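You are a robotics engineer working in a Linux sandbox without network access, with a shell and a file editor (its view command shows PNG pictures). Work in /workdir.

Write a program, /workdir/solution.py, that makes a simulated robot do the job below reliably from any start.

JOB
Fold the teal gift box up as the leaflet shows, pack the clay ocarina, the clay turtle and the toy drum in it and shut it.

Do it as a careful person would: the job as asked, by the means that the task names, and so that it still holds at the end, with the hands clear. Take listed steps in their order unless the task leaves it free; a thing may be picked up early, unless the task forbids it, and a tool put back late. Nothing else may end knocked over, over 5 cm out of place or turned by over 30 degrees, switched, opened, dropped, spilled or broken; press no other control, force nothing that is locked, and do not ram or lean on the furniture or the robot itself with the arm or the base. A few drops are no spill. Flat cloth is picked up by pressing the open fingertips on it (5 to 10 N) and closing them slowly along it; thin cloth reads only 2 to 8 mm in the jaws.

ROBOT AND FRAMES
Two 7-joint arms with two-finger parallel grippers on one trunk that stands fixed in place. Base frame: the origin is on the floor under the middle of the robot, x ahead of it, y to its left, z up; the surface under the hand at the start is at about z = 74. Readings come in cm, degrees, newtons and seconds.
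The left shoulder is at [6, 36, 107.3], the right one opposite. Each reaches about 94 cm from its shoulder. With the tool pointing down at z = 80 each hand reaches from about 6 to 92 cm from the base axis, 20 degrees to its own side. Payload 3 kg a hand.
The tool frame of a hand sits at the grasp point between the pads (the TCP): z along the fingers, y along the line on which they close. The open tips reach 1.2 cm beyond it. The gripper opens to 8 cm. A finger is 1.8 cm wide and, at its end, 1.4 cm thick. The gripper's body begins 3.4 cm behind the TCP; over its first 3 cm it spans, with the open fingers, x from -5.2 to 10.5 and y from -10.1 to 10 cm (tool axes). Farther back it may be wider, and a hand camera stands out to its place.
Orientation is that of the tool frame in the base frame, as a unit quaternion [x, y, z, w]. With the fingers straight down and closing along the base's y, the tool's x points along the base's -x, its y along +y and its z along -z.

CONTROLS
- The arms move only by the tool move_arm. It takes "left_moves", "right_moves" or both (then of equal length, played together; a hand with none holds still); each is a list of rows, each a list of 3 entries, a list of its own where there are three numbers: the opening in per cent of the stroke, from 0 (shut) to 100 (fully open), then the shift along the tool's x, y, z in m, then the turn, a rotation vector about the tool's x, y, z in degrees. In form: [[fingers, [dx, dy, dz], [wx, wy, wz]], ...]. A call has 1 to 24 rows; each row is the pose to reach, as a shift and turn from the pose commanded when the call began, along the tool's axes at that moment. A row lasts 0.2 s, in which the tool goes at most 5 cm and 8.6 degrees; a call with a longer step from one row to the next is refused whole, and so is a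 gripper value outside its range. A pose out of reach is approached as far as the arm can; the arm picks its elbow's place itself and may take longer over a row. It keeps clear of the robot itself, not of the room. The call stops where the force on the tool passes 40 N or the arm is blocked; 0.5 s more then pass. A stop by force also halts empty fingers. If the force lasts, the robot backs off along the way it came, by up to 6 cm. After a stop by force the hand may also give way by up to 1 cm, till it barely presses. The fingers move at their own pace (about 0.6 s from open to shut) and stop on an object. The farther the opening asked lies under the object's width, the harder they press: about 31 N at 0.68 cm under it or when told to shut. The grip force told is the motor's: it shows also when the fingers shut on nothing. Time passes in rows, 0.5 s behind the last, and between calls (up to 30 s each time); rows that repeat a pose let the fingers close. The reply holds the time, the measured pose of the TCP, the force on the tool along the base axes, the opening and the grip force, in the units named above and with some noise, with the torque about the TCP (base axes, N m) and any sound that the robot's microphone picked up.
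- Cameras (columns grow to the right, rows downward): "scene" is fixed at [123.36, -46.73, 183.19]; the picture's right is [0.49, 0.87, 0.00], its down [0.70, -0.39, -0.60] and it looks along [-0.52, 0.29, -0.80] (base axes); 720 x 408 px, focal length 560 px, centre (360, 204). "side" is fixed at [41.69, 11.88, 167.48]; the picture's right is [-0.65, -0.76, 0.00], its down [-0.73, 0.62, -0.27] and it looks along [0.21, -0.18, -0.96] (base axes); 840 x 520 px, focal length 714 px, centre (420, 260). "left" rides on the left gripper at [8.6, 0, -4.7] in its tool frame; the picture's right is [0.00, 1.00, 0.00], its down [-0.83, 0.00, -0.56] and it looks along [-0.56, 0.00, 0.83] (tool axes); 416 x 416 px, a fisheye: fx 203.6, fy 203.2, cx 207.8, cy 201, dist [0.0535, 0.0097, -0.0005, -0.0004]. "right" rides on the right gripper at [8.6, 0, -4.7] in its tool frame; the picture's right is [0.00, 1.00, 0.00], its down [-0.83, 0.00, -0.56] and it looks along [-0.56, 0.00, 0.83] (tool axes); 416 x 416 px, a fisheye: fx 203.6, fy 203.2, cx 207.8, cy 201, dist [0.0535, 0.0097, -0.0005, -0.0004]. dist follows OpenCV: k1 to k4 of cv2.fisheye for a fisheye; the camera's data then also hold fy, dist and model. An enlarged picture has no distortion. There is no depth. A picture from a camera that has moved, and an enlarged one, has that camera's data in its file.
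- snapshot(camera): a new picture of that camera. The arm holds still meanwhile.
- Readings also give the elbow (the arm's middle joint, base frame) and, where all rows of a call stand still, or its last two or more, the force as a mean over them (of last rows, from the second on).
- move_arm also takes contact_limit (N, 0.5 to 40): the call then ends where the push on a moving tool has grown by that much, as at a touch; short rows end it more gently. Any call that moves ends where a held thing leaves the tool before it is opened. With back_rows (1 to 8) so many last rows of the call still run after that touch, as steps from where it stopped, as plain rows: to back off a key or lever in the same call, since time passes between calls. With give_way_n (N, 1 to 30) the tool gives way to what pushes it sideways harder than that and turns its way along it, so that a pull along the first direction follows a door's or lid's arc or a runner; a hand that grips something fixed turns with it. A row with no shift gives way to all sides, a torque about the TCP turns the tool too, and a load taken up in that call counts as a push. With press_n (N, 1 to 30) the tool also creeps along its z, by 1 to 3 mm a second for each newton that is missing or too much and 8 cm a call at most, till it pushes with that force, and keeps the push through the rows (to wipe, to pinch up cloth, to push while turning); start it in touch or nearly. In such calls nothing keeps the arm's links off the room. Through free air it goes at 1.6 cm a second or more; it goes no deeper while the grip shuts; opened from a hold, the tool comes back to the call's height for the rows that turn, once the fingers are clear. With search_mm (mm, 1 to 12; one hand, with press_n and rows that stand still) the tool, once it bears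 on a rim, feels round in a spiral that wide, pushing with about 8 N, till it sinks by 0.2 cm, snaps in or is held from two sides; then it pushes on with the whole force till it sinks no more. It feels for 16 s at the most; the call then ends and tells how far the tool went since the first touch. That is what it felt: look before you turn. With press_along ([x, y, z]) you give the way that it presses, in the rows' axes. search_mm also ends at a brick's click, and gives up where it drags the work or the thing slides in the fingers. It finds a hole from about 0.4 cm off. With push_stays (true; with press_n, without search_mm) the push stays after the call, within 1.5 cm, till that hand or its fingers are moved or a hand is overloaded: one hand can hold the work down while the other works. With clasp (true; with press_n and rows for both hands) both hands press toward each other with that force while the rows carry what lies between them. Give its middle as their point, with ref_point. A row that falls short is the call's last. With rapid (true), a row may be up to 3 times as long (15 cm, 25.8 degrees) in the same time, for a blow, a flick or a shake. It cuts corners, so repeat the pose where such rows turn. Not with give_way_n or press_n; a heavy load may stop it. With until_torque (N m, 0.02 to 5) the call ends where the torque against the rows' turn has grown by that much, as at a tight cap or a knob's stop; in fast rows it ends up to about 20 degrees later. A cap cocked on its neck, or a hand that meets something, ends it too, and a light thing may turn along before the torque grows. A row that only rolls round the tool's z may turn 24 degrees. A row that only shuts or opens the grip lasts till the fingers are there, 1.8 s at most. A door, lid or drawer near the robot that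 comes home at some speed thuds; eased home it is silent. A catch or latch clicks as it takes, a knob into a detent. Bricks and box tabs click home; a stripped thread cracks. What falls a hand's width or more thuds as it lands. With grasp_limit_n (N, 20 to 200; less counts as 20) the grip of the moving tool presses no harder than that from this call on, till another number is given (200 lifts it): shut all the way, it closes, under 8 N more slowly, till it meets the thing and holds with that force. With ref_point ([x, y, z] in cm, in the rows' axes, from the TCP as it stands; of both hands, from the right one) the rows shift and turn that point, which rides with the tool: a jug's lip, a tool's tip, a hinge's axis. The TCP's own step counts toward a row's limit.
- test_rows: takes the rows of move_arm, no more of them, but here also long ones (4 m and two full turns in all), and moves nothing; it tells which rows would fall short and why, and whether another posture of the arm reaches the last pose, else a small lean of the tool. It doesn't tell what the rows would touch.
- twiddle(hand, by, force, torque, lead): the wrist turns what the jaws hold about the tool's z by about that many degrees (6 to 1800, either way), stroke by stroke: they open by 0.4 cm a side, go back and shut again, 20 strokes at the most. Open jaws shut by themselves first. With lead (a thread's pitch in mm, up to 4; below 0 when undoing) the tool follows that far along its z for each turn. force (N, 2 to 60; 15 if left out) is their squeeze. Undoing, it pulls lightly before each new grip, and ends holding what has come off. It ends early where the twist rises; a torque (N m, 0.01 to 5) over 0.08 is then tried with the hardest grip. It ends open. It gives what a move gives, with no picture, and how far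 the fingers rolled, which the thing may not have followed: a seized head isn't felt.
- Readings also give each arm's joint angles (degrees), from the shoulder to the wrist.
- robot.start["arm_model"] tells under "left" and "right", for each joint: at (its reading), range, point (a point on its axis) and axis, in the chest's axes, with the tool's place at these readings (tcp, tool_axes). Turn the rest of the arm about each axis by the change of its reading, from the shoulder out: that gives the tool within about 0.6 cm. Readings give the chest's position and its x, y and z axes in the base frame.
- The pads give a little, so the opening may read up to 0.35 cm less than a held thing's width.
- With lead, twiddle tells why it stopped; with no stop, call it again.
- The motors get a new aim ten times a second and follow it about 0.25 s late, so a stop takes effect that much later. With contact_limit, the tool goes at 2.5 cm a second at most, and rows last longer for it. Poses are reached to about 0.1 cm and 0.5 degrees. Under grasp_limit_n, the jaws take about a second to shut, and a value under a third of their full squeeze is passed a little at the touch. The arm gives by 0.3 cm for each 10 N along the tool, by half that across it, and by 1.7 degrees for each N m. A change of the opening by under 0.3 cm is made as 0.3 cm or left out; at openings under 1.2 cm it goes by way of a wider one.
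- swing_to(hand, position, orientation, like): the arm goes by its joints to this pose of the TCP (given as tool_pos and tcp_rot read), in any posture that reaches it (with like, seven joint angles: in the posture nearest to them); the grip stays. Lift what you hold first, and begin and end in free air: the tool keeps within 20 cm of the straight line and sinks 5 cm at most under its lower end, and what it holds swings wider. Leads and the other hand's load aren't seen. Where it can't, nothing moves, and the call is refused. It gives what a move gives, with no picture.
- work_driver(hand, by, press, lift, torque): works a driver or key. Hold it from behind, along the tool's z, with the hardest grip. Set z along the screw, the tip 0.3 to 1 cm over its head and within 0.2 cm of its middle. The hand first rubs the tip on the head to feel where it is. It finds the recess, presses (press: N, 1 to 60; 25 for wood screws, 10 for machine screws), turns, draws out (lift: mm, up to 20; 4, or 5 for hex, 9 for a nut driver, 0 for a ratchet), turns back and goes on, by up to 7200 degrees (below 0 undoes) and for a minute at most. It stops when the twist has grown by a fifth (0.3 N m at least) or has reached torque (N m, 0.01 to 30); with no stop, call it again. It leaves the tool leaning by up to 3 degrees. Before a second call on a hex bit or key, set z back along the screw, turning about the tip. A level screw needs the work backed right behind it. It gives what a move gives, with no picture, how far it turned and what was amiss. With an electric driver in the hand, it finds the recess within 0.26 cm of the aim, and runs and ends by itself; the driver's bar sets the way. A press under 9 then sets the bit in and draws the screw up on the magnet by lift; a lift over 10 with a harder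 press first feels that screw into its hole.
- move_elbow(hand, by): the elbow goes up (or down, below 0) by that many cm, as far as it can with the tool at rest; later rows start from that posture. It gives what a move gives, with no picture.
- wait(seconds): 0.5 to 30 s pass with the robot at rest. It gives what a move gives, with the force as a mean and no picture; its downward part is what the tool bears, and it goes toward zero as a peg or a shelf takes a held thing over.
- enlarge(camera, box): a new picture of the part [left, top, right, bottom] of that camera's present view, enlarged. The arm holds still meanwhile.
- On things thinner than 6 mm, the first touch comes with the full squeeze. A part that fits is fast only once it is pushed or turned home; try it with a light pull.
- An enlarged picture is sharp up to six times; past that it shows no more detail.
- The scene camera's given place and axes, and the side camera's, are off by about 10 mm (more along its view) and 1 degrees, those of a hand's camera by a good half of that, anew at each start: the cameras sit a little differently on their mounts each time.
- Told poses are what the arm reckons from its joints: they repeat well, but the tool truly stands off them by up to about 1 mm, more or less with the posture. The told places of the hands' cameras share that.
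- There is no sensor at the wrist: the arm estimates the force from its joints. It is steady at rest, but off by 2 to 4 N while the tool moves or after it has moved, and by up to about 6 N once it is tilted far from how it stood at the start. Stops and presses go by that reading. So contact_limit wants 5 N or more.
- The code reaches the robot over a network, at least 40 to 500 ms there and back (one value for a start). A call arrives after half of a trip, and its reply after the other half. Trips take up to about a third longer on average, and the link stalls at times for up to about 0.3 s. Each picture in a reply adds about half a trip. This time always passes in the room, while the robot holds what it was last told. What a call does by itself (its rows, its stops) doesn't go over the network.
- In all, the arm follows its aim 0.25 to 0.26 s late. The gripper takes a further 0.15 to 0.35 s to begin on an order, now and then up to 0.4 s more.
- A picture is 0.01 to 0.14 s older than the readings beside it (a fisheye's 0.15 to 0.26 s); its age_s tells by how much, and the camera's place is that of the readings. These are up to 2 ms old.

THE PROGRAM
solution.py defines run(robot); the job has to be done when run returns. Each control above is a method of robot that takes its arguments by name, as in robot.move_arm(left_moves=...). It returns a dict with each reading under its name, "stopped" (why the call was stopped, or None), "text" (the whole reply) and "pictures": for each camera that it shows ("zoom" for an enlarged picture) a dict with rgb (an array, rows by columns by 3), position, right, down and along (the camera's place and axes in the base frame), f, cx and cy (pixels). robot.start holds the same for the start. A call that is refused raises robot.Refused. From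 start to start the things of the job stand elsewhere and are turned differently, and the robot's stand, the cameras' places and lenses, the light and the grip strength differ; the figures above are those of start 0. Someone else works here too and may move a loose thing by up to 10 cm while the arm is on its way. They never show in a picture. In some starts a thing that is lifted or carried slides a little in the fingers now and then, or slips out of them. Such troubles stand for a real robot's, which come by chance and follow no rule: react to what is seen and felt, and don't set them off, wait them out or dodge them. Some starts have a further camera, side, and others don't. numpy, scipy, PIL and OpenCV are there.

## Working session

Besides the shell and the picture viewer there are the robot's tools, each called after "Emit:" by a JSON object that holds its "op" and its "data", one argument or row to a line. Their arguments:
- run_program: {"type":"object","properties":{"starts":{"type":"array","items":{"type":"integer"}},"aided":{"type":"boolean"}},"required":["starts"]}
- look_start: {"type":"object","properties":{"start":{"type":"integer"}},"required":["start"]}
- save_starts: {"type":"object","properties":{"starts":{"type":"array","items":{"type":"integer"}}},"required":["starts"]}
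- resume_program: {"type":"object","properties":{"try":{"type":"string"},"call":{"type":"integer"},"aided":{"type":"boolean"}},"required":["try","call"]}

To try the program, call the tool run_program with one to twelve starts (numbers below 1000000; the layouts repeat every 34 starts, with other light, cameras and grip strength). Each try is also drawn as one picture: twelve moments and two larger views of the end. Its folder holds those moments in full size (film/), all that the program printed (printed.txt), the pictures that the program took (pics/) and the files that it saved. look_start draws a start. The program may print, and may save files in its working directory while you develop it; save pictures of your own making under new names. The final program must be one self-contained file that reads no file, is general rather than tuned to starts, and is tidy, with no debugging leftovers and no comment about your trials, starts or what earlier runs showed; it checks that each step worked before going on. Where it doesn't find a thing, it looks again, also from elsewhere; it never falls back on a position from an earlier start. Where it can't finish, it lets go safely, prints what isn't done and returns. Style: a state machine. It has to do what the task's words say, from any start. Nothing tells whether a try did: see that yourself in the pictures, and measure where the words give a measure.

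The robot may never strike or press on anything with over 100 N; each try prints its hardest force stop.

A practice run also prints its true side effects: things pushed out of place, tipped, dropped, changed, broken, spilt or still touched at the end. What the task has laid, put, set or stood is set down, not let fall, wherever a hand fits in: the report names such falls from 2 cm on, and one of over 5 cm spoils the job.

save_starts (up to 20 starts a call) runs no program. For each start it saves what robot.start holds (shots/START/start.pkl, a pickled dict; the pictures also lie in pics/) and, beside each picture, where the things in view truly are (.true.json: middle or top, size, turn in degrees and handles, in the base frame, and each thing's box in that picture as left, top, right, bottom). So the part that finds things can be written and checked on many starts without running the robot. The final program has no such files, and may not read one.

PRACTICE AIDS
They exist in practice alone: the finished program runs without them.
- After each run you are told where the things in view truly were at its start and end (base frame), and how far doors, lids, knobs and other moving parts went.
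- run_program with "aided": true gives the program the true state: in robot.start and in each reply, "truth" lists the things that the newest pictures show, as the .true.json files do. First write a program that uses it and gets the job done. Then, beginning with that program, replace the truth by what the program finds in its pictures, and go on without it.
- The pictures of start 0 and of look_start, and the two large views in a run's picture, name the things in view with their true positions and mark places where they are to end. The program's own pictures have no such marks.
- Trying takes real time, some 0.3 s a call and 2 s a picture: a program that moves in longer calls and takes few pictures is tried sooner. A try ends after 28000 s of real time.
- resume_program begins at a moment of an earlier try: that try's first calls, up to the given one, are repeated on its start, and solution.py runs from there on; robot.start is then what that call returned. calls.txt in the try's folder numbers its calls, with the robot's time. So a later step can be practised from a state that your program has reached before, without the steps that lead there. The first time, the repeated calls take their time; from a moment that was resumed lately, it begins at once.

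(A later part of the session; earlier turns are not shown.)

```bash
cd /workdir; cat src/g_job.py
```

```text
# ---------------------------------------------------------------- the job

WIDE, CLOSE = [53, 46, 363, 356], [128, 116, 288, 276]      # parts of a hand camera's picture
SIDES = ['left side', 'right side']
EARS = [hand + end for hand in HANDS for end in (' back ear', ' front ear')]
FRONT = ['front wall', 'wall top', 'inner wall']
TRAY = dict.fromkeys(SIDES + EARS + FRONT, 90)
TOP = ['back wall', 'lid', 'flap', 'left wing', 'right wing']
OVERVIEWS = [{'left': ((62, 15, 30), 180, -34), 'right': ((59, -15, 30), 180, -34)},
             {'left': ((64, 8, 29), 0, 0), 'right': ((67, -24, 29), 0, 0)},
             {'left': ((70, 12, 30), 90, -10), 'right': ((70, -18, 30), 270, 10)}]


class Job:
    """The state machine. Each state acts, looks at the result and names the state that follows."""

    def __init__(self, robot):
        self.robot = robot
        self.arms = Arms(robot)
        self.folder = Folder(self.arms)
        self.mounts = {hand: np.zeros(6) for hand in HANDS}
        self.box = self.desk = None
        self.toys = {}
        self.loose = []         # creases that may have moved since the last look
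        self.expected = {}      # where the step under way should leave them

    # -- looking

    def view(self, hand, part=WIDE):
        picture = self.robot.enlarge(camera=hand, box=part)['pictures']['zoom']
        view = View(hand, picture, self.arms.measured(hand).axes)
        view.mount(self.mounts[hand])
        return view

    def rise(self):
        """Takes both hands up and a little apart, clear of the box."""
        arms = self.arms
        low = TABLE + 16 - min(arms.tips(hand)[2] for hand in HANDS)
        if low > 1:
            heights = {hand: np.clip(TABLE + 30 - arms.tips(hand)[2], 0, low) for hand in HANDS}
            arms.move({hand: [arms.shifted(hand, height * vec(0, 0.25 * SIDE[hand], 1))] for hand, height in heights.items()})

    def views_from(self, poses):
        self.rise()
        self.arms.move({hand: [pose] * 3 for hand, pose in poses.items()})
        self.arms.set_elbows(ELBOWS_UP)
        return [self.view(hand) for hand in HANDS]

    def overview(self, index):
        return self.views_from({hand: Frame(0, 0).pose(*spot, opening=8) for hand, spot in OVERVIEWS[index].items()})

    def views_of_box(self):
        span = self.box.local(self.box.refolded(self.expected).edges())[:, 1]
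        return self.views_from({hand: self.box.pose((15 * SIDE[hand], (span.min() + span.max()) / 2, 28),
                                                    outward(hand), opening=8) for hand in HANDS})

    def match(self, views):
        """The box that explains these views best, starting from what was last seen and what was expected."""
        guesses = [self.box.refolded(self.expected), self.box][:2 if self.expected else 1]
        best = min((fit_box(views, guess, self.loose) for guess in guesses), key=lambda box: misfit(views, box))
        if misfit(views, best) > 0.06:
            found = [fit_box(views, box, self.loose) for guess in guesses for box in search_box(views, guess.folds)]
            best = min([best, *found], key=lambda box: misfit(views, box))
        return best

    def look(self):
        """Finds the box and the toys anew. A box that has moved far is looked at again from its new place."""
        for attempt in range(4):
            views = self.views_of_box() if attempt != 2 else self.overview(0)
            found = self.match(views)
            good = misfit(views, found) < 0.2
            moved = np.linalg.norm((found.origin - self.box.origin))
            if good:
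                self.move_box(found)
                self.expected = {}
                self.see_toys(views)
                if moved < 5 and attempt != 2:
                    return
        raise Failed('the box is not to be made out')

    def move_box(self, box):
        """Notes where the box is now, and with it the toys that are packed."""
        old, new = Frame(*self.box.stand), Frame(*box.stand)
        for name in KINDS.keys() - self.unpacked():
            place, heading = self.toys[name]
            self.toys[name] = Toy(new.world(old.local(place)), heading + box.stand[2] - self.box.stand[2])
        self.box = box

    def see_toys(self, views):
        """Notes where the toys are; one that these views don't show keeps its place."""
        seen = {name: find_toy(views, kind, self.desk, self.box) for name, kind in KINDS.items()}
        self.toys.update({name: toy for name, toy in seen.items() if toy})
        return [name for name, toy in seen.items() if toy]

    def folded(self, names, least):
        return all(self.box.folds[name] > least for name in names)

    # -- states

    def survey(self):
        """Finds the flat blank, and by it the true mounts of the cameras; then the table and the toys."""
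        views = self.overview(0)
        found = search_box(views, {})
        if not found:
            found = search_box(self.overview(2), {})
        if not found:
            raise Failed('the blank is not in sight')
        self.box = min(found, key=lambda box: misfit(views, box))
        views += self.views_of_box() + self.overview(1)
        box, mounts = calibrate(views, self.box)
        if max(np.median(np.abs(view.gaps(box, view.skyline(box)))) for view in views) > 0.8:
            raise Failed('the views of the blank disagree')
        self.box, self.mounts, self.desk = box, mounts, Desk(views, box)
        self.see_toys(views)
        return 'place'

    def site(self, phase, always=False):
        """Slides the box if the phase can't well be done where it stands. Tells whether it did."""
        loose_toys = {name: toy for name, toy in self.toys.items() if name in self.unpacked()}
        siting = Siting(self.box, phase, self.desk, loose_toys)
        trouble = siting.trouble(self.box.stand, phase) + lack(6, abs(self.box.stand[2] - siting.yaw))
        if trouble < 1.2 and not always:
            return False
        goal = siting.best()
        if np.abs(goal - self.box.stand).max() < 1.5 or not always and siting.trouble(goal, phase) > trouble - 0.8:
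            return False
        self.folder.slide(self.box, goal)
        self.move_box(Box(*goal, self.box.folds))
        self.look()
        return True

    def place(self):
        return 'place' if self.site('tray', always=True) and self.site('tray') else 'sides'

    def sides(self):
        self.loose = SIDES
        hands = [hand for hand in ('right', 'left') if not self.folded([hand + ' side'], 73)]
        if not hands:
            return 'ears'
        if not self.site('tray'):
            self.expected = {hands[0] + ' side': 82}
            self.folder.fold_side(self.box, hands[0])
            self.look()
        return 'sides'

    def ears(self):
        self.loose = SIDES + EARS
        if not self.folded(SIDES, 62):
            self.expected = dict.fromkeys(SIDES, 76)
            self.folder.square_sides(self.box)
            self.look()
            return 'ears'
        for hand in ('right', 'left'):
            ends = {end: hand + name for end, name in ((1, ' back ear'), (-1, ' front ear'))
                    if not self.folded([hand + name], 62)}
            if ends:
                if not self.site('tray'):
                    self.expected = dict.fromkeys(ends.values(), 84)
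                    self.folder.fold_ears(self.box, hand, ends)
                    self.look()
                return 'ears'
        return 'front wall'

    def front_wall(self):
        self.loose = SIDES + FRONT
        folds = self.box.folds
        if folds['front wall'] > 22:
            return 'inner wall'
        if self.site('tray'):
            return 'front wall'
        if folds['wall top'] + folds['inner wall'] < 30:
            self.expected = {'wall top': 32, 'inner wall': 13}
            self.folder.curl_front(self.box)
        else:
            self.expected = {'front wall': 40}
            self.folder.raise_front(self.box)
        self.look()
        return 'front wall'

    def inner_wall(self):
        self.loose = SIDES + FRONT
        if self.folded(['front wall'], 80):
            return 'tabs'
        if not self.site('tray'):
            self.expected, self.arms.clicks = TRAY, 0
            self.folder.tuck_front(self.box)
            self.look()
        return 'inner wall'

    def tabs(self):
        """The wall may stand wedged though its tabs are not in their slots: only their click tells."""
        if not self.folded(['front wall'], 80):
            return 'inner wall'
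        if self.arms.clicks:
            self.box = self.box.refolded(TRAY)
            return 'back wall'
        self.expected = {'front wall': 52, 'wall top': 54, 'inner wall': 55}
        self.folder.reseat_tabs(self.box)
        self.look()
        return 'tabs'

    def back_wall(self):
        self.loose = TOP
        if self.folded(['back wall'], 12) and self.folded(['flap'], 36):
            return 'wings'
        if self.site('lid'):
            return 'back wall'
        if not self.folded(['flap'], 22):
            self.expected = {'flap': 50}
            self.folder.bend_flap(self.box)
        else:
            self.expected = {'back wall': 23, 'lid': 8, 'flap': 46}
            self.folder.raise_back(self.box)
        self.look()
        return 'back wall'

    def wings(self):
        hands = [hand for hand in HANDS if not self.folded([hand + ' wing'], 89)]
        if not hands:
            return 'pack'
        if not self.site('lid'):
            self.expected = {hands[0] + ' wing': 93}
            self.folder.fold_wing(self.box, hands[0])
            self.look()
        return 'wings'

    def unpacked(self):
        return [name for name in KINDS if name not in self.toys or not stowed(name, self.toys[name], self.box, 0.4)]

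    def pack(self):
        if not self.unpacked():
            return 'shut'
        name = self.unpacked()[0]
        if name not in self.toys:
            if not any(name in self.see_toys(self.overview(index)) for index in range(len(OVERVIEWS))):
                raise Failed('the %s is not in sight' % name)
        else:
            self.lay_in(name, *self.pick_up(name))
            self.look()
        return 'pack'

    def surroundings(self, name):
        others = {other: toy for other, toy in self.toys.items() if other != name}
        return others, np.vstack([self.desk.obstacles, self.box.edges(), toy_points(others)])

    def pick_up(self, name):
        """Goes to the toy, takes a last close look at it and grips it. Gives the hand and where it is to go."""
        arms = self.arms
        others, points = self.surroundings(name)
        slots = {hand: slot(name, hand, self.box, others, points) for hand in HANDS}
        ways = grasps(name, self.toys[name], points)
        hand = min(ways, key=lambda hand: ways[hand][0] + slots[hand][0])
        pose = ways[hand][1]
        self.folder.stand_aside(OTHER[hand])
        above = pose._replace(place=pose.place - 9 * pose.axes[:, 2])
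        arms.go(hand, over(above, 20), above, above, above)
        planned = self.toys.pop(name)
        toy = find_toy([self.view(hand, CLOSE)], KINDS[name], self.desk, self.box)
        if toy:
            self.toys[name] = toy
        if not toy or np.linalg.norm(toy.place - planned.place) > 1.5:
            raise Failed('the %s is not where it was seen' % name)
        pose = pose._replace(place=pose.place + toy.place - planned.place)
        arms.go(hand, pose._replace(place=pose.place - 2.8 * pose.axes[:, 2]), step=2.5)
        if arms.touch(hand, pose, step=0.5) and arms.aim[hand].place[2] > pose.place[2] + 0.7:
            raise Failed('the fingers met something beside the %s' % name)
        if arms.grip(hand, arms.aim[hand], 22) < 2.5:
            raise Failed('the %s was missed' % name)
        return hand, slots[hand][1]

    def lay_in(self, name, hand, goal):
        arms, width = self.arms, self.arms.opening(hand)
        _, points = self.surroundings(name)
        start = arms.aim[hand]
        rolling = 2.4 * start.axes[2, 0]    # a toy that was taken at a slant lands tilted and rolls back
        goal = Pose(goal.place + rolling * goal.axes[:, 0], goal.axes, 0.0)
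        for height in np.arange(7.5, 18, 1.5):
            way = [over(start, height), over(goal, height)]
            if all(clearance(pose._replace(opening=width), points, KINDS[name].radius) > 1
                   for pose in arms.between(hand, *way)):
                break
        del self.toys[name]
        for poses, step in ((way, 2.5), ([lifted(goal, 1.5)], 1.5)):
            arms.go(hand, *poses, step=step, turn=7)
            if not arms.holds_toy(hand):
                raise Failed('the %s has slipped out' % name)
        arms.touch(hand, lifted(goal, -0.6), step=0.25)
        arms.go(hand, *[arms.aim[hand]._replace(opening=min(8.0, arms.opening(hand) + 0.9))] * 4)
        arms.go(hand, arms.raised(hand, 6), step=1.5)

    def shut(self):
        """The lid springs back to well under 160 degrees unless its flap is in."""
        slope = self.box.lid_slope()
        if slope > 178:
            return 'done'
        if slope < 110 and self.site('shut'):
            return 'shut'
        if slope < 160:
            self.expected = {'back wall': 65, 'lid': 22}    # where a lid that is let go on its way comes to rest
            self.folder.swing_lid(self.box)
            views, ajar = [self.view(roles(self.box)[0])], self.box.refolded(AJAR)
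            if misfit(views, ajar) > misfit(views, ajar.refolded({'back wall': 25, 'lid': 0})):
                raise Failed('the lid did not follow the finger')
            self.box = ajar
            self.folder.tuck_flap(self.box)
        self.expected = {'back wall': 88, 'lid': 93, 'flap': 90}
        self.folder.press_lid(self.box)
        self.look()
        return 'shut'

    # -- running

    def let_go(self):
        """After a mishap: sets down what is carried, frees the hands that grip and then lifts both clear."""
        arms = self.arms

        def free(hand):
            if arms.holds_toy(hand):
                arms.touch(hand, over(arms.aim[hand], GRASP_LEVEL), step=0.5)
            if arms.grips(hand):
                arms.go(hand, *[arms.raised(hand, 0, min(8.0, arms.opening(hand) + 1))] * 3)
            arms.go(hand, arms.raised(hand, 3), step=1)

        for action in (*[partial(free, hand) for hand in sorted(HANDS, key=arms.grips, reverse=True)],
                       self.rise, arms.unwind):
            try:
                action()
            except (Failed, self.robot.Refused) as error:
                print('While letting go:', error)

    def run(self, state='survey'):
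        visits = Counter()
        while state != 'done':
            visits[state] += 1
            if visits[state] > VISITS[state]:
                self.let_go()
                print('Not done:', ', '.join(list(VISITS)[list(VISITS).index(state):]))
                return
            try:
                if self.arms.upset and self.desk:
                    self.look()
                self.arms.upset = False
                state = getattr(self, state.replace(' ', '_'))()
            except (Failed, self.robot.Refused) as error:
                print('Trouble with %s: %s' % (state, error))
                self.let_go()
                self.arms.upset = True
        print('The box is folded, packed and shut.')


VISITS = {'survey': 4, 'place': 4, 'sides': 9, 'ears': 8, 'front wall': 8, 'inner wall': 8, 'tabs': 6, 'back wall': 9,
          'wings': 7, 'pack': 14, 'shut': 9}


def run(robot):
    Job(robot).run()
```

```bash
cd /workdir; cat src/d_eyes.py; cat dev/hook.py; cat build.py
```

```text
# ---------------------------------------------------------------- pictures

def disc(radius):
    return cv2.getStructuringElement(cv2.MORPH_ELLIPSE, (2 * radius + 1,) * 2)


def morph(mask, operation, radius):
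    return cv2.morphologyEx(mask.astype(np.uint8), operation, disc(radius)) > 0


def sample(image, pixels):
    return map_coordinates(image, pixels[:, ::-1].T, order=1, mode='nearest')


class View:
    """An undistorted picture of a hand's camera, sorted by colour."""

    def __init__(self, hand, picture, tool_axes):
        self.hand, self.tool_axes = hand, tool_axes
        self.told = vec(*picture['position']), np.c_[picture['right'], picture['down'], picture['along']]
        self.f, self.centre = picture['f'], vec(picture['cx'], picture['cy']) - 0.5
        self.rgb = cv2.GaussianBlur(picture['rgb'].astype(np.float32), (0, 0), 0.7)
        self.hue, self.saturation, self.value = cv2.split(cv2.cvtColor(self.rgb / 255, cv2.COLOR_RGB2HSV))
        red, green, blue = cv2.split(self.rgb)
        tint = (green + blue) / 2 - red - 0.04 * green
        foreign = morph((self.saturation < 0.2) | (self.hue < 150) & (self.hue > 70) | (self.hue > 208)
                        & (self.hue < 260), cv2.MORPH_OPEN, 2)
        self.unknown = morph(foreign, cv2.MORPH_DILATE, 2)
        self.teal = morph((tint > 0) & ~foreign, cv2.MORPH_OPEN, 1)
        fine = (cv2.resize(tint, None, fx=3, fy=3) > 0).astype(np.uint8)
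        fine &= cv2.resize(morph(self.teal, cv2.MORPH_DILATE, 1).astype(np.uint8), None, fx=3, fy=3)
        outside, inside = (cv2.distanceTransform(mask, cv2.DIST_L2, 5) for mask in (1 - fine, fine))
        self.gap = (outside - inside + fine - 0.5)[1::3, 1::3] / 3
        self.mount(np.zeros(6))

    def mount(self, error):
        """Corrects the told camera by a shift and a turn in the tool's axes."""
        place, axes = self.told
        self.eye = place + self.tool_axes @ error[:3]
        self.axes = Rotation.from_rotvec(self.tool_axes @ np.radians(error[3:])).as_matrix() @ axes

    def project(self, points):
        seen = (points - self.eye) @ self.axes
        return self.centre + self.f * seen[..., :2] / np.maximum(seen[..., 2:], 1)

    def floor(self, pixels, z):
        """Where the rays through these pixels meet the level z."""
        rays = np.c_[(pixels - self.centre) / self.f, np.ones(len(pixels))] @ self.axes.T
        return self.eye + rays * (z - self.eye[2]) / np.minimum(rays[:, 2:], -0.05)

    def shows(self, pixels):
        return np.all((pixels > 2) & (pixels < vec(*self.hue.shape[::-1]) - 3), axis=-1)

    def silhouette(self, box):
        mask = np.zeros(self.hue.shape, np.uint8)
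        for name, panel in PANELS.items():
            corners = self.project(box.face(name, panel.outline, self.eye))
            cv2.fillPoly(mask, [np.round(corners * 16).astype(np.int32)], 1, shift=4)
        return morph(mask, cv2.MORPH_CLOSE, 1)

    def skyline(self, box):
        """For each panel, the points of its rim that lie on the outline of the whole box."""
        filled = self.silhouette(box).astype(np.float32)
        depth = cv2.distanceTransform(filled.astype(np.uint8), cv2.DIST_L2, 3)
        picks = {}
        for name, (points, outward) in RIMS.items():
            pixels = self.project(box.face(name, points, self.eye))
            beyond = self.project(box.face(name, points + 0.5 * outward, self.eye))
            keep = (sample(depth, pixels) < 1.6) & (sample(depth, beyond) < sample(depth, pixels) + 0.2)
            picks[name] = points[keep & self.shows(pixels) & (sample(self.unknown.astype(np.float32), pixels) < 0.5)]
        return picks

    def gaps(self, box, picks):
        """How many pixels each of those points lies off the teal outline."""
        return sample(self.gap, self.project(np.vstack([box.face(n, p, self.eye) for n, p in picks.items()])))


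def misfit(views, box):
    """The share of the box's silhouettes that disagrees with the teal in the pictures."""
    wrong = area = 0
    for view in views:
        drawn = view.silhouette(box)
        _, labels = cv2.connectedComponents(view.teal.astype(np.uint8))
        teal = np.isin(labels, labels[drawn & view.teal])
        teal = morph(teal, cv2.MORPH_CLOSE, 2)
        wrong += np.sum((drawn & ~binary_fill_holes(teal) | teal & ~drawn) & ~view.unknown)
        area += np.sum(drawn & ~view.unknown)
    return wrong / max(area, 1)


def fit(views, build, start, spread, slacks):
    """Adjusts the numbers from which build makes the box till its outline lies on the teal one."""
    numbers = start
    for slack in slacks:
        box = build(numbers)
        picks = [view.skyline(box) for view in views]

        def residuals(values):
            trial = build(values)
            gaps = np.concatenate([view.gaps(trial, pick) for view, pick in zip(views, picks)]) / slack
            return np.r_[np.sign(gaps) * np.sqrt(np.log1p(gaps ** 2)), (values - start) / spread]

        for _ in range(3):
            now = residuals(numbers)
            slopes = np.array([residuals(numbers + nudge) - now for nudge in np.diag(spread) / 100]).T * 100
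            step = np.linalg.lstsq(slopes, -now, rcond=None)[0] * spread
            numbers = min((numbers + share * step for share in (0.0, 0.3, 1.0, 2.0)),
                          key=lambda values: np.sum(residuals(values) ** 2))
    return numbers


def fit_box(views, guess, loose, slacks=(8, 4, 2, 1)):
    """Fits the box's stand and the loose creases."""
    def build(values):
        return Box(*values[:3], {**guess.folds, **dict(zip(loose, values[3:]))})

    start = np.r_[guess.stand, [guess.folds[name] for name in loose]]
    return build(fit(views, build, start, np.r_[4, 4, 10, [20] * len(loose)], slacks))


def search_box(views, folds):
    """Finds the box, folded like that, anywhere on the table by the biggest teal patch of each view."""
    found = []
    flat = np.vstack([Box(0, 0, 90, folds).face(name, RIMS[name][0]) for name in PANELS])[:, :2]
    behind = -(flat[:, 0].min() + flat[:, 0].max()) / 2
    for view in views:
        count, labels, stats, _ = cv2.connectedComponentsWithStats(view.teal.astype(np.uint8))
        if count < 2:
            continue
        pixels = np.argwhere(labels == 1 + np.argmax(stats[1:, cv2.CC_STAT_AREA]))[:, ::-1]
        (x, y), size, angle = cv2.minAreaRect(view.floor(pixels, TABLE + 1)[:, :2].astype(np.float32))
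        for way in (angle + 90 * (size[0] < size[1]) + turn for turn in (0, 180)):
            found.append(fit_box(views, Box(*(vec(x, y) - behind * unit(way)), way - 90, folds), [], (16, 8, 4)))
    return found


def calibrate(views, box):
    """Fits the flat blank and the mounts of both cameras together."""
    def build(values):
        for view in views:
            view.mount(values[3:].reshape(2, 6)[HANDS.index(view.hand)])
        return Box(*values[:3], box.folds)

    spread = np.r_[4, 4, 10, np.tile([0.5, 0.5, 0.5, 0.6, 0.6, 0.6], 2)]
    numbers = fit(views, build, np.r_[box.stand, np.zeros(12)], spread, (6, 3, 1.5, 1, 1))
    return build(numbers), dict(zip(HANDS, numbers[3:].reshape(2, 6)))


# ---------------------------------------------------------------- toys and table

Kind = namedtuple('Kind', 'hues level bulge sizes radius slot')
Toy = namedtuple('Toy', 'place heading')
KINDS = {
    'clay ocarina': Kind(((208, 260, 0.15), (198, 330, 0.06)), 1.2, 1.1, (2.55, 1.9), 2.7, (-3.4, 1.6)),
    'clay turtle': Kind(((70, 150, 0.15), (54, 140, 0.15)), 1.2, 1.0, (2.15, 1.8), 3.3, (2.9, 1.6)),
    'toy drum': Kind(None, 2.2, 0.0, (2.05, 2.05), 2.1, (-0.6, -2.9)),
}


def toy_masks(view, kind):
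    """The pixels of that toy's colour, by more than one measure, since the light tints it. The drum's head is white."""
    def coloured(low, high, least):
        return (view.hue > low) & (view.hue < high) & (view.saturation > least) & (view.value > 0.2 * usual)

    usual = np.median(view.value[view.saturation > 0.35])
    if kind.hues:
        return [coloured(*hues) for hues in kind.hues]
    clay = np.any([coloured(*other.hues[0]) for other in KINDS.values() if other.hues], axis=0)
    return [(view.saturation < pale) & (view.value > 0.75 * usual) & ~clay for pale in (0.31, 0.2)]


def patches(mask):
    """The outlines of the mask's solid patches."""
    mask = morph(binary_fill_holes(morph(morph(mask, cv2.MORPH_OPEN, 1), cv2.MORPH_CLOSE, 2)), cv2.MORPH_OPEN, 3)
    return cv2.findContours(mask.astype(np.uint8), cv2.RETR_EXTERNAL, cv2.CHAIN_APPROX_NONE)[0]


def whiteness(view, outline):
    """How many times whiter a patch is than what lies round it."""
    middle, white = outline.mean(axis=0), view.rgb.min(axis=2)
    inside, outside = (np.percentile(sample(white, middle + scale * (outline - middle)), 70) for scale in (0.6, 1.5))
    return inside / max(outside, 1)


def sightings(view, kind, floor):
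    """The patches that look like that toy standing on this floor, each with how far off its size is."""
    for contour in [contour for mask in toy_masks(view, kind) for contour in patches(mask)]:
        hull = cv2.convexHull(contour)
        pixels = hull[:, 0].astype(float)
        if not view.shows(pixels).all() or cv2.contourArea(contour) < 0.8 * cv2.contourArea(hull):
            continue
        m = cv2.moments(view.floor(pixels, floor + kind.level)[:, :2].astype(np.float32))
        if m['m00'] < 4:
            continue
        place = vec(m['m10'] / m['m00'], m['m01'] / m['m00'], floor)
        slant = (place - view.eye)[:2] / (view.eye[2] - floor - kind.level) * kind.bulge
        squares, ways = np.linalg.eigh(4 * vec((m['mu20'], m['mu11']), (m['mu11'], m['mu02'])) / m['m00']
                                       - np.outer(slant, slant))
        off = np.abs(np.sqrt(np.abs(squares[::-1])) - kind.sizes).max()
        if off < 0.6 and (kind.hues or whiteness(view, contour[:, 0].astype(float)) > 1.4):
            yield off + np.linalg.norm(place - view.eye) / 100, Toy(place, np.degrees(np.arctan2(*ways[::-1, 1])))


class Desk:
    """The clear part of the table: its near and right edges, and what stands round it."""

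    CELL = 0.5
    GRID = np.dstack(np.meshgrid(np.arange(10, 110, CELL), np.arange(-55, 55, CELL), [TABLE], indexing='ij'))

    def __init__(self, views, box):
        shape = self.GRID.shape[:2]
        clear, votes = np.zeros(shape, bool), np.zeros(shape)
        for view in views:
            drawn = view.silhouette(box)
            round_it = morph(drawn, cv2.MORPH_DILATE, 14) & ~drawn & (view.saturation > 0.3)
            like = ((np.abs(view.hue - np.median(view.hue[round_it])) < 6)
                    & (view.saturation > 0.6 * np.median(view.saturation[round_it])))
            pixels = view.project(self.GRID.reshape(-1, 3))
            wood, card, shown = ((view.shows(pixels) & (sample(mask.astype(np.float32), pixels) > 0.5)).reshape(shape)
                                 for mask in (morph(like, cv2.MORPH_OPEN, 3), drawn, ~drawn & ~view.unknown))
            clear |= wood | card
            votes += 2 * wood - 1.0 * shown
        row, column = self.cell(box.origin)
        first_row = np.argmin(np.cumsum(votes[:row, column:column + 40].sum(axis=1))) + 1
        first_column = np.argmin(np.cumsum(votes[first_row:row + 30, :column].sum(axis=0))) + 1
        self.near, self.right = self.GRID[first_row, first_column, :2]
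        clear[:first_row] = clear[:, :first_column] = False
        _, labels = cv2.connectedComponents(morph(morph(clear, cv2.MORPH_CLOSE, 1), cv2.MORPH_OPEN, 2).astype(np.uint8))
        self.clear = morph(labels == labels[row, column], cv2.MORPH_CLOSE, 8)
        border = morph(self.clear, cv2.MORPH_DILATE, 1) & ~self.clear
        border[:first_row + 6] = border[:, :first_column + 6] = False
        feet = self.GRID[border][::3]
        self.obstacles = np.vstack([feet + vec(0, LEAFLET_LEAN * z, z) for z in (1, 5, 9, 13, 17)])

    def cell(self, place):
        index = np.round((place[:2] - self.GRID[0, 0, :2]) / self.CELL).astype(int)
        return tuple(np.clip(index, 0, vec(*self.GRID.shape[:2]).astype(int) - 1))

    def holds(self, place):
        return self.clear[self.cell(place)]


def find_toy(views, kind, desk, box):
    """The best sighting of that toy on the table or on the card, or None."""
    seen = [found for view in views for found in sightings(view, kind, TABLE) if desk.holds(found[1].place)]
    if not seen:
        return None
    toy = min(seen, key=lambda found: found[0])[1]
    if np.all(np.abs(box.local(toy.place)[:2]) < (SIDE_AT, END_AT)):
        seen = [found for view in views for found in sightings(view, kind, TABLE + 2 * SKIN)
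                if np.linalg.norm(found[1].place - toy.place) < 2]
    return min(seen, key=lambda found: found[0])[1] if seen else toy




# ======== development hook (not part of the final program)
import pickle, base64, traceback, time
np.set_printoptions(precision=2, suppress=True, linewidth=200)
LOG=open('log.txt','w',buffering=1)
_print=print
def log(*a): LOG.write(' '.join(str(x) for x in a)+'\n')
def print(*a): log('##',*a); _print(*a)
SHORT={n:''.join(w[0] for w in n.split()) for n in CREASES}; SHORT.update({'lid':'l','flap':'f'})
class Spy:
    def __init__(s,robot):
        s.r=robot; s.start=robot.start; s.Refused=robot.Refused; s.T={}; s.fresh=set(); s.n=0; s.job=None; s.take(robot.start); s.time=robot.start.get('time_s',0)
    def take(s,r):
        for t in r.get('truth',[]): s.T[t['name']]=t; s.fresh.add(t['name'])
        s.time=r.get('time_s',getattr(s,'time',0)); return r
    def folds(s,only=None):
        b=s.T.get('teal gift box'); out={}
        if not b: return out
        for n,t in s.T.items():
            if 'now' in t and n.startswith('teal gift box ') and (only is None or n in only):
                k=n[14:].replace('lid wing','wing').replace('lid flap','flap')
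                if b['yaw']>0: k=k.replace('left','L').replace('right','left').replace('L','right')
                out[k]=t['now']
        return out
    def enlarge(s,**k): s.n+=1; return s.take(s.r.enlarge(**k))
    def swing_to(s,**k):
        s.n+=1; a=s.job.arms.reply[k['hand']+'_joint angles']; r=s.take(s.r.swing_to(**k)); log('  %d t%.0f swing'%(s.n,s.time),k['hand'],a,r[k['hand']+'_joint angles'],r['stopped'] or ''); return r
    def move_elbow(s,**k):
        s.n+=1; a=s.job.arms.reply[k['hand']+'_joint angles']; r=s.take(s.r.move_elbow(**k)); log('  %d t%.0f swing'%(s.n,s.time),k['hand'],'elbow',a,r[k['hand']+'_joint angles'],r['stopped'] or '','SHORT'*('out of reach' in r['text'])); return r
    def test_rows(s,**k): s.n+=1; return s.r.test_rows(**k)
    def wait(s,**k): s.n+=1; return s.take(s.r.wait(**k))
    def move_arm(s,**k):
        s.n+=1; before=s.folds(); r=s.take(s.r.move_arm(**k)); j=s.job; o=''
        who=[f.name for f in traceback.extract_stack()[:-1] if f.name not in ('go','move','_send','run','<module>','state','<genexpr>')][-2:]
        for h in HANDS:
            if h+'_moves' in k or np.linalg.norm(r[h+'_contact_force'])>30:
                F=j.box or Frame(0,0); R=Rotation.from_quat(r[h+'_tcp_rot']).as_matrix()
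                o+=' %s(%.2f %.2f %.2f|%.0f %.0f %.0f|%.1f)'%(h[0].upper(),*F.local(vec(*r[h+'_tool_pos'])+TIP*R[:,2]),*vec(*r[h+'_contact_force'])@F.axes,r[h+'_opening'])
        b=s.T.get('teal gift box')
        if b and j.box:
            p=j.box.local(b['centre'])
            if abs(p[:2]).max()>0.25 or b.get('tilt'): o+=' box %.1f %.1f t%s'%(*p[:2],b.get('tilt'))
        for n in ('leaflet',*KINDS):
            c=s.T.get(n,{}).get('centre'); l=s.__dict__.setdefault('at',{}).setdefault(n,c) or c; s.at[n]=l
            if c and np.hypot(c[0]-l[0],c[1]-l[1])>(0.15 if n=='leaflet' else 0.6): o+=' MOVED %s %.1f %.1f'%(n.split()[-1],c[0]-l[0],c[1]-l[1]); s.at[n]=c
        o+=' '+' '.join('%s=%.0f'%(SHORT[n],a) for n,a in s.folds().items() if abs(a-before.get(n,0))>2)
        ex=[l for l in r['text'].split('\n') if l.strip() and not l.startswith(('time_s','left_','right_','chest','left joints','right joints','stops so far'))]
        if 'out of reach' in r['text'] or 'leant' in r['text'] or who[0] in ('bend_flap','fold_wing'): o+=' q %s %s'%(r['left_joint angles'],r['right_joint angles'])
        ex=[l[:150] for l in ex if 'as much' not in l and 'press_n' not in k or l.startswith('heard')]
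        if r['stopped'] and ('blocked' in r['stopped'] or 'passed its' in r['stopped']): log('FULL',repr(r['text']))
        log('  %d t%.0f'%(s.n,s.time),'/'.join(who)+('*' if r['stopped'] else ''),o,*ex)
        return r
def run(robot):
    spy=Spy(robot); job=Job(spy); spy.job=job; state0='survey'; looks=[]
    stop_at=STOP_AT; globals()['JOB']=job
    if RESUME and spy.time>5:
        _,spy.n,stop,data=min(RESUME,key=lambda r:abs(r[0]-spy.time)); stop_at=stop or STOP_AT
        st=pickle.loads(base64.b64decode(data)); state0=st['state']; job.mounts=st['mounts']; job.loose=st['loose']; job.box=Box(*st['stand'],st['folds'])
        job.toys={n:Toy(*t) for n,t in st['toys'].items()}; job.desk=Desk.__new__(Desk); job.desk.__dict__.update(st['desk']); job.arms.clicks=st['clicks']; job.arms.upset=st.get('upset',False)
    view0=job.view
    def view(hand,part=WIDE):
        r=spy.enlarge(camera=hand,box=part); p=r['pictures']['zoom']; v=View(hand,p,job.arms.measured(hand).axes); v.mount(job.mounts[hand])
        v.raw=dict(hand=hand,picture=p,axes=v.tool_axes,mount=job.mounts[hand],n=spy.n)
        if part!=WIDE or job.desk is None: pickle.dump(dict(v.raw,truth=dict(spy.T)),open('view%03d.pkl'%spy.n,'wb'))
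        return v
    job.view=view
    match0=job.match
    def match(views):
        t=time.process_time(); b=match0(views); tb=spy.T.get('teal gift box'); tf=spy.folds()
        pickle.dump(dict(views=[v.raw for v in views],stand=job.box.stand,folds=job.box.folds,expected=job.expected,loose=job.loose,truth=dict(spy.T),true_folds=tf),open('look%03d.pkl'%spy.n,'wb'))
        o='LOOK %d (%.1f %.1f %.1f) mis %.3f cpu %.1f'%(spy.n,*b.stand,misfit(views,b),time.process_time()-t)
        if tb: o+=' err %.2f %.2f %.1f'%(*b.local(tb['centre'])[:2],(b.stand[2]-tb['yaw']+180)%360-180)
        log(o,' '.join('%s=%.0f%s'%(SHORT[n],b.folds[n],'/%.0f'%tf[n] if n in tf else '') for n in job.loose))
        if USE_TRUTH and tb:
            good=np.abs(b.local(tb['centre'])[:2]).max()<0.35 and abs((b.stand[2]-tb['yaw']+180)%360-180)<1.3
            return Box(*(b.stand if good else (*tb['centre'][:2],tb['yaw'])),{**b.folds,**tf})
        return b
    job.match=match
    misfit0=misfit
    def misfit1(views,b):
        m=misfit0(views,b)
        if traceback.extract_stack()[-2].name=='shut': log('AJAR? %.0f %.3f'%(b.lid_slope(),m)); cv2.imwrite('ajar%03d.png'%spy.n,views[0].rgb[:,:,::-1].astype(np.uint8))
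        return m
    globals()['misfit']=misfit1
    send0=job.arms._send
    def send(rows,o):
        r=send0(rows,o)
        for h,p in rows.items():
            a=job.arms.aim[h]; off=np.linalg.norm(a.place-p[-1].place); t=np.degrees(Rotation.from_matrix(a.axes.T@p[-1].axes).magnitude())
            if not o and (off>0.25 or t>0.5): log('     resync',h,'%.2f %.1f'%(off,t))
        return r
    job.arms._send=send
    see0=job.see_toys
    def see(views):
        out=see0(views); log('TOYS',*['%s%s(%.1f %.1f)%s'%(n[-7:].split()[-1][:3],'' if n in out else '?',*job.box.local(t.place)[:2],'e%.1f'%np.linalg.norm(t.place[:2]-spy.T[n]['centre'][:2]) if n in spy.T else '') for n,t in job.toys.items()]); return out
    job.see_toys=see
    def wrap(name):
        fn=getattr(job,name.replace(' ','_'))
        def state():
            log('STATE',name,'call',spy.n,'t%.0f'%spy.time)
            if job.desk: pickle.dump(dict(state=name,mounts=job.mounts,loose=job.loose,stand=job.box.stand,folds=job.box.folds,toys={n:tuple(t) for n,t in job.toys.items()},desk=job.desk.__dict__,clicks=job.arms.clicks),open('ck%03d.pkl'%spy.n,'wb'))
            nxt=fn()
            if name=='survey': log('DESK',job.desk.near,job.desk.right,job.box.stand,job.mounts,spy.T.get('teal gift box'))
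            return 'done' if nxt==stop_at else nxt
        setattr(job,name.replace(' ','_'),state)
    for name in VISITS: wrap(name)
    if FINE:
        move0=job.arms.move
        def move(ways,step=4.5,turn=8.0,**o):
            if o or not any(f.name in FINE for f in traceback.extract_stack()[-3:]): return move0(ways,step,turn,**o)
            rows=job.arms._rows(ways,step,turn,job.arms.aim); n=len(next(iter(rows.values())))
            for i in range(0,n,3): job.arms._send({h:p[i:i+3] for h,p in rows.items()},o)
            return False
        job.arms.move=move
    if MAX_TROUBLE:
        go0=job.let_go; count=[0]
        def let_go():
            go0(); count[0]+=1
            if count[0]>=MAX_TROUBLE:
                try: job.look()
                except Failed: pass
                raise StopIteration
        job.let_go=let_go
    try: job.run(state0)
    except StopIteration: log('STOPPED')
    except Exception: log(traceback.format_exc()); raise
    log('END t%.0f'%spy.time,' '.join('%s=%.0f'%(SHORT[n],a) for n,a in spy.folds().items()))
#!/usr/bin/env python3
"""build.py final | dev [truth] [stop=STATE] [trouble=N] [ck=RUNDIR:CALL[:STOP],...] [fine=f,g] [x=file]"""
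import sys,glob,base64,re
src=''.join(open(f).read() for f in sorted(glob.glob('/workdir/src/*.py')))
a=sys.argv[1:]; kv=dict(x.split('=') for x in a if '=' in x)
if a[0]=='dev':
    res=[]
    for ck in kv['ck'].split(',') if 'ck' in kv else []:
        d,c0,*stop=ck.split(':')
        t=float(re.search(r'STATE .* call %s t(\d+)'%c0,open('/workdir/runs/%s/log.txt'%d).read()).group(1))
        res.append((t,int(c0),stop[0].replace('_',' ') if stop else None,base64.b64encode(open('/workdir/runs/%s/ck%03d.pkl'%(d,int(c0)),'rb').read()).decode()))
    src+='\n\nUSE_TRUTH=%r; STOP_AT=%r; MAX_TROUBLE=%s; FINE=%r; RESUME=%r\n'%('truth' in a,kv.get('stop','').replace('_',' '),kv.get('trouble',0),kv.get('fine','').split(',') if 'fine' in kv else None,res)+open('/workdir/dev/hook.py').read()
if 'x' in kv: src+='\n'+open('/workdir/'+kv['x']).read()
compile(src,'solution.py','exec'); open('/workdir/solution.py','w').write(src); print(len(src.splitlines()),'lines')
```

```bash
cd /workdir; cut -c1-200 runs/075_start44/log.txt | grep -v -E "views_from|rise/|resync|^FULL" | grep -n -B14 -A6 "forearm" | head -90
```

```text
280-  294 t620 push_over/send  R(-4.89 20.25 0.61|-1 0 7|0.0) box -0.0 0.9 t26 rw=172
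281-  295 t623 push_over/send  R(-8.89 20.28 3.10|-1 0 0|0.0) box -0.0 0.9 t26 rw=94
282-  296 t625 fold_wing/send  R(-17.98 13.99 15.99|1 2 1|0.0) box -0.0 0.9 t26  q [8.8, 40.1, 32.6, 126.6, -47.2, 20.2, -12.2] [-93.0, 23.7, 100.8, 150.6, -37.4, 40.4, -49.6]
283-  297 t629 release_lid/send  L(4.67 13.07 13.00|1 0 1|4.0) 
284-  300 t635 swing left [-38.1, 12.9, 74.0, 119.3, -14.5, 58.0, -47.9] [15.5, 4.0, 17.8, 119.6, -1.6, 56.7, -57.4] 
285-  301 t639 swing right [-93.3, 27.9, 111.8, 134.3, -29.8, 60.7, -51.8] [11.0, -9.7, 3.2, 135.7, 0.5, 54.3, -74.8] 
286-LOOK 303 (61.2 -9.6 88.4) mis 0.037 cpu 0.3 err 0.03 0.19 0.4 bw=24/25 l=1/-0 f=48/48 lw=97/94 rw=94/94
287-TOYS oca(14.2 -16.1)e0.3 tur(15.7 -3.3)e0.6 dru(15.2 4.1)e0.1
288-STATE wings call 303 t639
289-STATE pack call 303 t639
290-  304 t641 stand_aside/send  R(-26.79 12.58 34.98|1 -1 1|8.0) 
291-  305 t646 pick_up/send  L(17.17 -14.51 9.20|1 -0 -0|7.1) 
292-  306 t647 pick_up/send  L(17.20 -14.52 9.20|1 -0 -0|7.1) 
293-  308 t649 pick_up/send  L(14.97 -15.94 3.51|1 -1 -2|7.1) 
294:  309 t651 touch/send*  L(14.49 -16.29 2.41|1 0 -0|7.1)  q [-11.6, 71.9, 45.1, 76.4, -43.6, 31.8, -205.1] [5.7, -24.0, -5.3, 138.7, -2.1, 65.1, -88.1] the left forearm leant on something, up to 17 N s
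295:## Trouble with pack: stopped in row 5 (left hand): the arm was blocked (forearm on something outside); the commanded pose is now the measured one
296-  310 t652 free/send  L(14.52 -16.28 5.35|0 -1 -1|7.1) 
297-  311 t653 free/send  R(-26.77 12.55 37.93|-0 1 0|8.0) 
298-  314 t661 swing left [-2.3, 4.4, 36.0, 120.0, -3.1, 56.3, -56.1] [17.5, 3.9, 15.8, 119.9, -1.2, 56.3, -57.7] 
299-  315 t662 swing right [11.2, -10.3, 2.9, 136.2, 0.8, 54.1, -74.6] [-5.2, -10.7, 18.9, 136.1, 4.5, 54.2, -77.4] 
300-LOOK 317 (61.2 -9.7 88.3) mis 0.035 cpu 0.1 err 0.07 0.19 0.3 bw=23/25 l=2/-0 f=48/48 lw=97/94 rw=94/94
301-TOYS tur(15.8 -3.2)e0.6 dru(15.3 4.1)e0.1 oca(14.3 -16.0)e0.4
302-STATE pack call 317 t662
303-  318 t664 stand_aside/send  R(-26.70 12.40 35.00|0 -0 1|8.0) 
304-  319 t670 pick_up/send  L(17.24 -14.23 9.03|1 -1 -0|7.1) 
305-  320 t670 pick_up/send  L(17.24 -14.23 9.05|1 -1 -0|7.1) 
306-  322 t672 pick_up/send  L(15.09 -15.83 3.35|-1 -2 -0|7.1) 
307:  323 t674 touch/send*  L(14.49 -16.16 1.91|2 -0 0|7.1)  q [-10.3, 71.3, 43.2, 76.4, -41.9, 30.9, -204.2] [-8.8, -23.9, 8.1, 138.5, 3.5, 65.1, -93.0] the left forearm leant on something, up to 18 N st
308-## Trouble with pack: stopped in row 5 (left hand): the arm was blocked; the commanded pose is now the measured one
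309-  324 t675 free/send  L(14.52 -16.10 4.90|0 -0 -1|7.1) 
310-  325 t676 free/send  R(-26.69 12.38 37.95|-1 1 0|8.0) 
311-  328 t684 swing left [-0.2, 4.7, 34.0, 119.6, -3.0, 56.6, -56.2] [8.5, 4.3, 25.1, 119.7, -2.1, 56.5, -56.9] 
312-LOOK 330 (61.3 -9.6 88.4) mis 0.037 cpu 0.1 err 0.03 0.25 0.4 bw=24/25 l=1/-0 f=48/48 lw=98/94 rw=95/94
313-TOYS tur(15.7 -3.2)e0.6 dru(15.2 4.1)e0.1 oca(14.2 -16.0)e0.3
```

```bash
cd /workdir; grep FULL runs/075_start44/log.txt | cut -c1-1200; sed -n 313,345p runs/075_start44/log.txt | cut -c1-220; ls runs/075_start44 runs/075_start44/film; cat runs/075_start44/calls.txt | sed -n 303,312p | cut -c1-200
```

```text
FULL "time_s: 650.9\nleft_tool_pos: [77.64, 4.85, 77.55]\nleft_tcp_rot: [0.838, -0.504, 0.18, 0.107]\nleft_contact_force: [0.0, 0.7, -0.4]\nleft_torque: [-0.12, 0.01, 0.11]\nleft_opening: 7.11\nleft_grasp_force: 0.2\nleft_joint angles: [-11.6, 71.9, 45.1, 76.4, -43.6, 31.8, -205.1]\nleft_elbow: [38.39, 36.71, 111.59]\nright_tool_pos: [47.89, -36.04, 110.21]\nright_tcp_rot: [-0.706, 0.708, 0.001, 0.002]\nright_contact_force: [0.2, -0.3, 0.7]\nright_torque: [0.13, 0.19, 0.07]\nright_opening: 8.01\nright_grasp_force: 0.0\nright_joint angles: [5.7, -24.0, -5.3, 138.7, -2.1, 65.1, -88.1]\nright_elbow: [0.79, -37.29, 139.51]\nleft joints allow a turn about the tool's z of: [10.0, -360.0]\nthe left forearm leant on something, up to 17 N\nchest position: [0.01, -0.01, 107.31]\nchest axes: [[1.0, 0.0, 0.0], [0.0, 1.0, 0.0], [0.0, 0.0, 1.0]]\nstops so far: 1\nstopped in row 5 (left hand): the arm was blocked (forearm on something outside); the commanded pose is now the measured one"
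FULL "time_s: 674.0\nleft_tool_pos: [77.53, 4.77, 77.05]\nleft_tcp_rot: [0.844, -0.495, 0.178, 0.104]\nleft_contact_force: [0.3, 2.0, 0.0]\nleft_torque: [-0.21, 0.27, 0.09]\nleft_opening: 7.11\nleft_grasp_force: 0.0\nleft_joint angles: [-10.3, 71.3, 43.2, 76.4, -41.9, 30.9, -204.2]\nleft_elbow: [38.39, 36.1, 111.7]\nright_tool_pos: [48.01, -35.96, 110.22]\nright_tcp_rot: [0.708, -0.707, 0.001, 0.0]\nright_contact_force: [-2.2, 0.5, 0.2]\nright_torque: [-0.25, -0.2, 0.16]\nright_opening: 8.01\nright_grasp_force: 0.0\nright_joint angles: [-8.8, -23.9, 8.1, 138.5, 3.5, 65.1, -93.0]\nright_elbow: [0.89, -34.0, 139.5]\nleft joints allow a turn about the tool's z of: [10.0, -360.0]\nthe left forearm leant on something, up to 18 N\nchest position: [0.01, -0.01, 107.31]\nchest axes: [[1.0, 0.0, 0.0], [0.0, 1.0, 0.0], [0.0, 0.0, 1.0]]\nstops so far: 2\nstopped in row 5 (left hand): the arm was blocked; the commanded pose is now the measured one"
  283 t595 touch/send  R(-13.63 20.17 0.38|-1 1 1|0.0) box -0.0 1.0 t26 
  284 t598 touch/send*  R(-13.70 20.20 -0.02|1 -1 1|0.0) box -0.0 1.0 t26 
  285 t598 lift_edge/send  R(-13.50 20.17 0.03|1 0 0|0.0) box -0.0 1.0 t26 
  286 t600 touch/send*  R(-13.15 20.25 0.02|0 1 0|0.0) box -0.0 1.0 t26 
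  287 t601 lift_edge/send  R(-12.84 20.19 0.00|0 0 0|0.0) box -0.0 1.0 t26 
  288 t602 touch/send*  R(-12.75 20.18 0.03|-3 1 0|0.0) box -0.0 1.0 t26 
  289 t603 lift_edge/send  R(-12.72 20.18 0.00|-8 -0 3|0.0) box -0.0 1.0 t26 
  290 t606 lift_edge/send  R(-11.40 20.17 2.76|-9 2 4|0.0) box -0.0 1.0 t26 rw=45
  291 t608 lift_edge/send  R(-13.72 20.18 1.82|1 -1 3|0.0) box -0.0 1.0 t26 rw=18
  292 t612 push_over/send  R(-12.02 20.32 0.33|-1 1 -0|0.0) box -0.0 1.0 t26 
  293 t617 push_over/send  R(-5.68 20.25 2.16|-4 -1 3|0.0) box -0.0 1.0 t26 rw=140
  294 t620 push_over/send  R(-4.89 20.25 0.61|-1 0 7|0.0) box -0.0 0.9 t26 rw=172
  295 t623 push_over/send  R(-8.89 20.28 3.10|-1 0 0|0.0) box -0.0 0.9 t26 rw=94
  296 t625 fold_wing/send  R(-17.98 13.99 15.99|1 2 1|0.0) box -0.0 0.9 t26  q [8.8, 40.1, 32.6, 126.6, -47.2, 20.2, -12.2] [-93.0, 23.7, 100.8, 150.6, -37.4, 40.4, -49.6]
  297 t629 release_lid/send  L(4.67 13.07 13.00|1 0 1|4.0) 
     resync left 1.01 0.0
  298 t630 rise/send  L(5.45 13.09 15.98|2 -0 0|4.0) R(-18.70 13.93 18.98|1 -0 1|0.0) 
  299 t632 views_from/send  L(15.01 8.88 28.01|1 -0 -0|8.0) R(-14.93 8.93 28.02|1 1 0|8.0) 
  300 t635 swing left [-38.1, 12.9, 74.0, 119.3, -14.5, 58.0, -47.9] [15.5, 4.0, 17.8, 119.6, -1.6, 56.7, -57.4] 
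  301 t639 swing right [-93.3, 27.9, 111.8, 134.3, -29.8, 60.7, -51.8] [11.0, -9.7, 3.2, 135.7, 0.5, 54.3, -74.8] 
LOOK 303 (61.2 -9.6 88.4) mis 0.037 cpu 0.3 err 0.03 0.19 0.4 bw=24/25 l=1/-0 f=48/48 lw=97/94 rw=94/94
TOYS oca(14.2 -16.1)e0.3 tur(15.7 -3.3)e0.6 dru(15.2 4.1)e0.1
STATE wings call 303 t639
STATE pack call 303 t639
  304 t641 stand_aside/send  R(-26.79 12.58 34.98|1 -1 1|8.0) 
  305 t646 pick_up/send  L(17.17 -14.51 9.20|1 -0 -0|7.1) 
  306 t647 pick_up/send  L(17.20 -14.52 9.20|1 -0 -0|7.1) 
  308 t649 pick_up/send  L(14.97 -15.94 3.51|1 -1 -2|7.1) 
FULL "time_s: 650.9\nleft_tool_pos: [77.64, 4.85, 77.55]\nleft_tcp_rot: [0.838, -0.504, 0.18, 0.107]\nleft_contact_force: [0.0, 0.7, -0.4]\nleft_torque: [-0.12, 0.01, 0.11]\nleft_opening: 7.11\nleft_grasp_force: 0.2\nlef
  309 t651 touch/send*  L(14.49 -16.29 2.41|1 0 -0|7.1)  q [-11.6, 71.9, 45.1, 76.4, -43.6, 31.8, -205.1] [5.7, -24.0, -5.3, 138.7, -2.1, 65.1, -88.1] the left forearm leant on something, up to 17 N stopped in row 5 (lef
## Trouble with pack: stopped in row 5 (left hand): the arm was blocked (forearm on something outside); the commanded pose is now the measured one
  310 t652 free/send  L(14.52 -16.28 5.35|0 -1 -1|7.1) 
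  311 t653 free/send  R(-26.77 12.55 37.93|-0 1 0|8.0) 
runs/075_start44:
ajar399.png
calls.txt
ck012.pkl
ck034.pkl
ck043.pkl
ck067.pkl
ck092.pkl
ck110.pkl
ck128.pkl
ck148.pkl
ck162.pkl
ck182.pkl
ck191.pkl
ck218.pkl
ck239.pkl
ck271.pkl
ck303.pkl
ck317.pkl
ck330.pkl
ck345.pkl
ck363.pkl
ck378.pkl
ck387.pkl
ck413.pkl
film
film.png
log.txt
look025.pkl
look034.pkl
look043.pkl
look067.pkl
look092.pkl
look110.pkl
look128.pkl
look148.pkl
look162.pkl
look182.pkl
look191.pkl
look218.pkl
look239.pkl
look271.pkl
look303.pkl
look317.pkl
look330.pkl
look345.pkl
look363.pkl
look378.pkl
look387.pkl
look413.pkl
pics
printed.txt
solution.py
view004.pkl
view005.pkl
view008.pkl
view009.pkl
view011.pkl
view012.pkl
view307.pkl
view321.pkl
view333.pkl
view349.pkl
view366.pkl

runs/075_start44/film:
00_0s.png
01_45s.png
02_71s.png
03_109s.png
04_156s.png
05_196s.png
06_279s.png
07_352s.png
08_487s.png
09_670s.png
10_744s.png
11_852s.png
303 639.0 s enlarge
304 641.0 s move_arm
305 646.4 s move_arm
306 647.4 s move_arm
307 647.4 s enlarge
308 649.4 s move_arm
309 650.9 s move_arm
310 652.0 s move_arm
311 653.2 s move_arm
312 654.4 s move_arm
```

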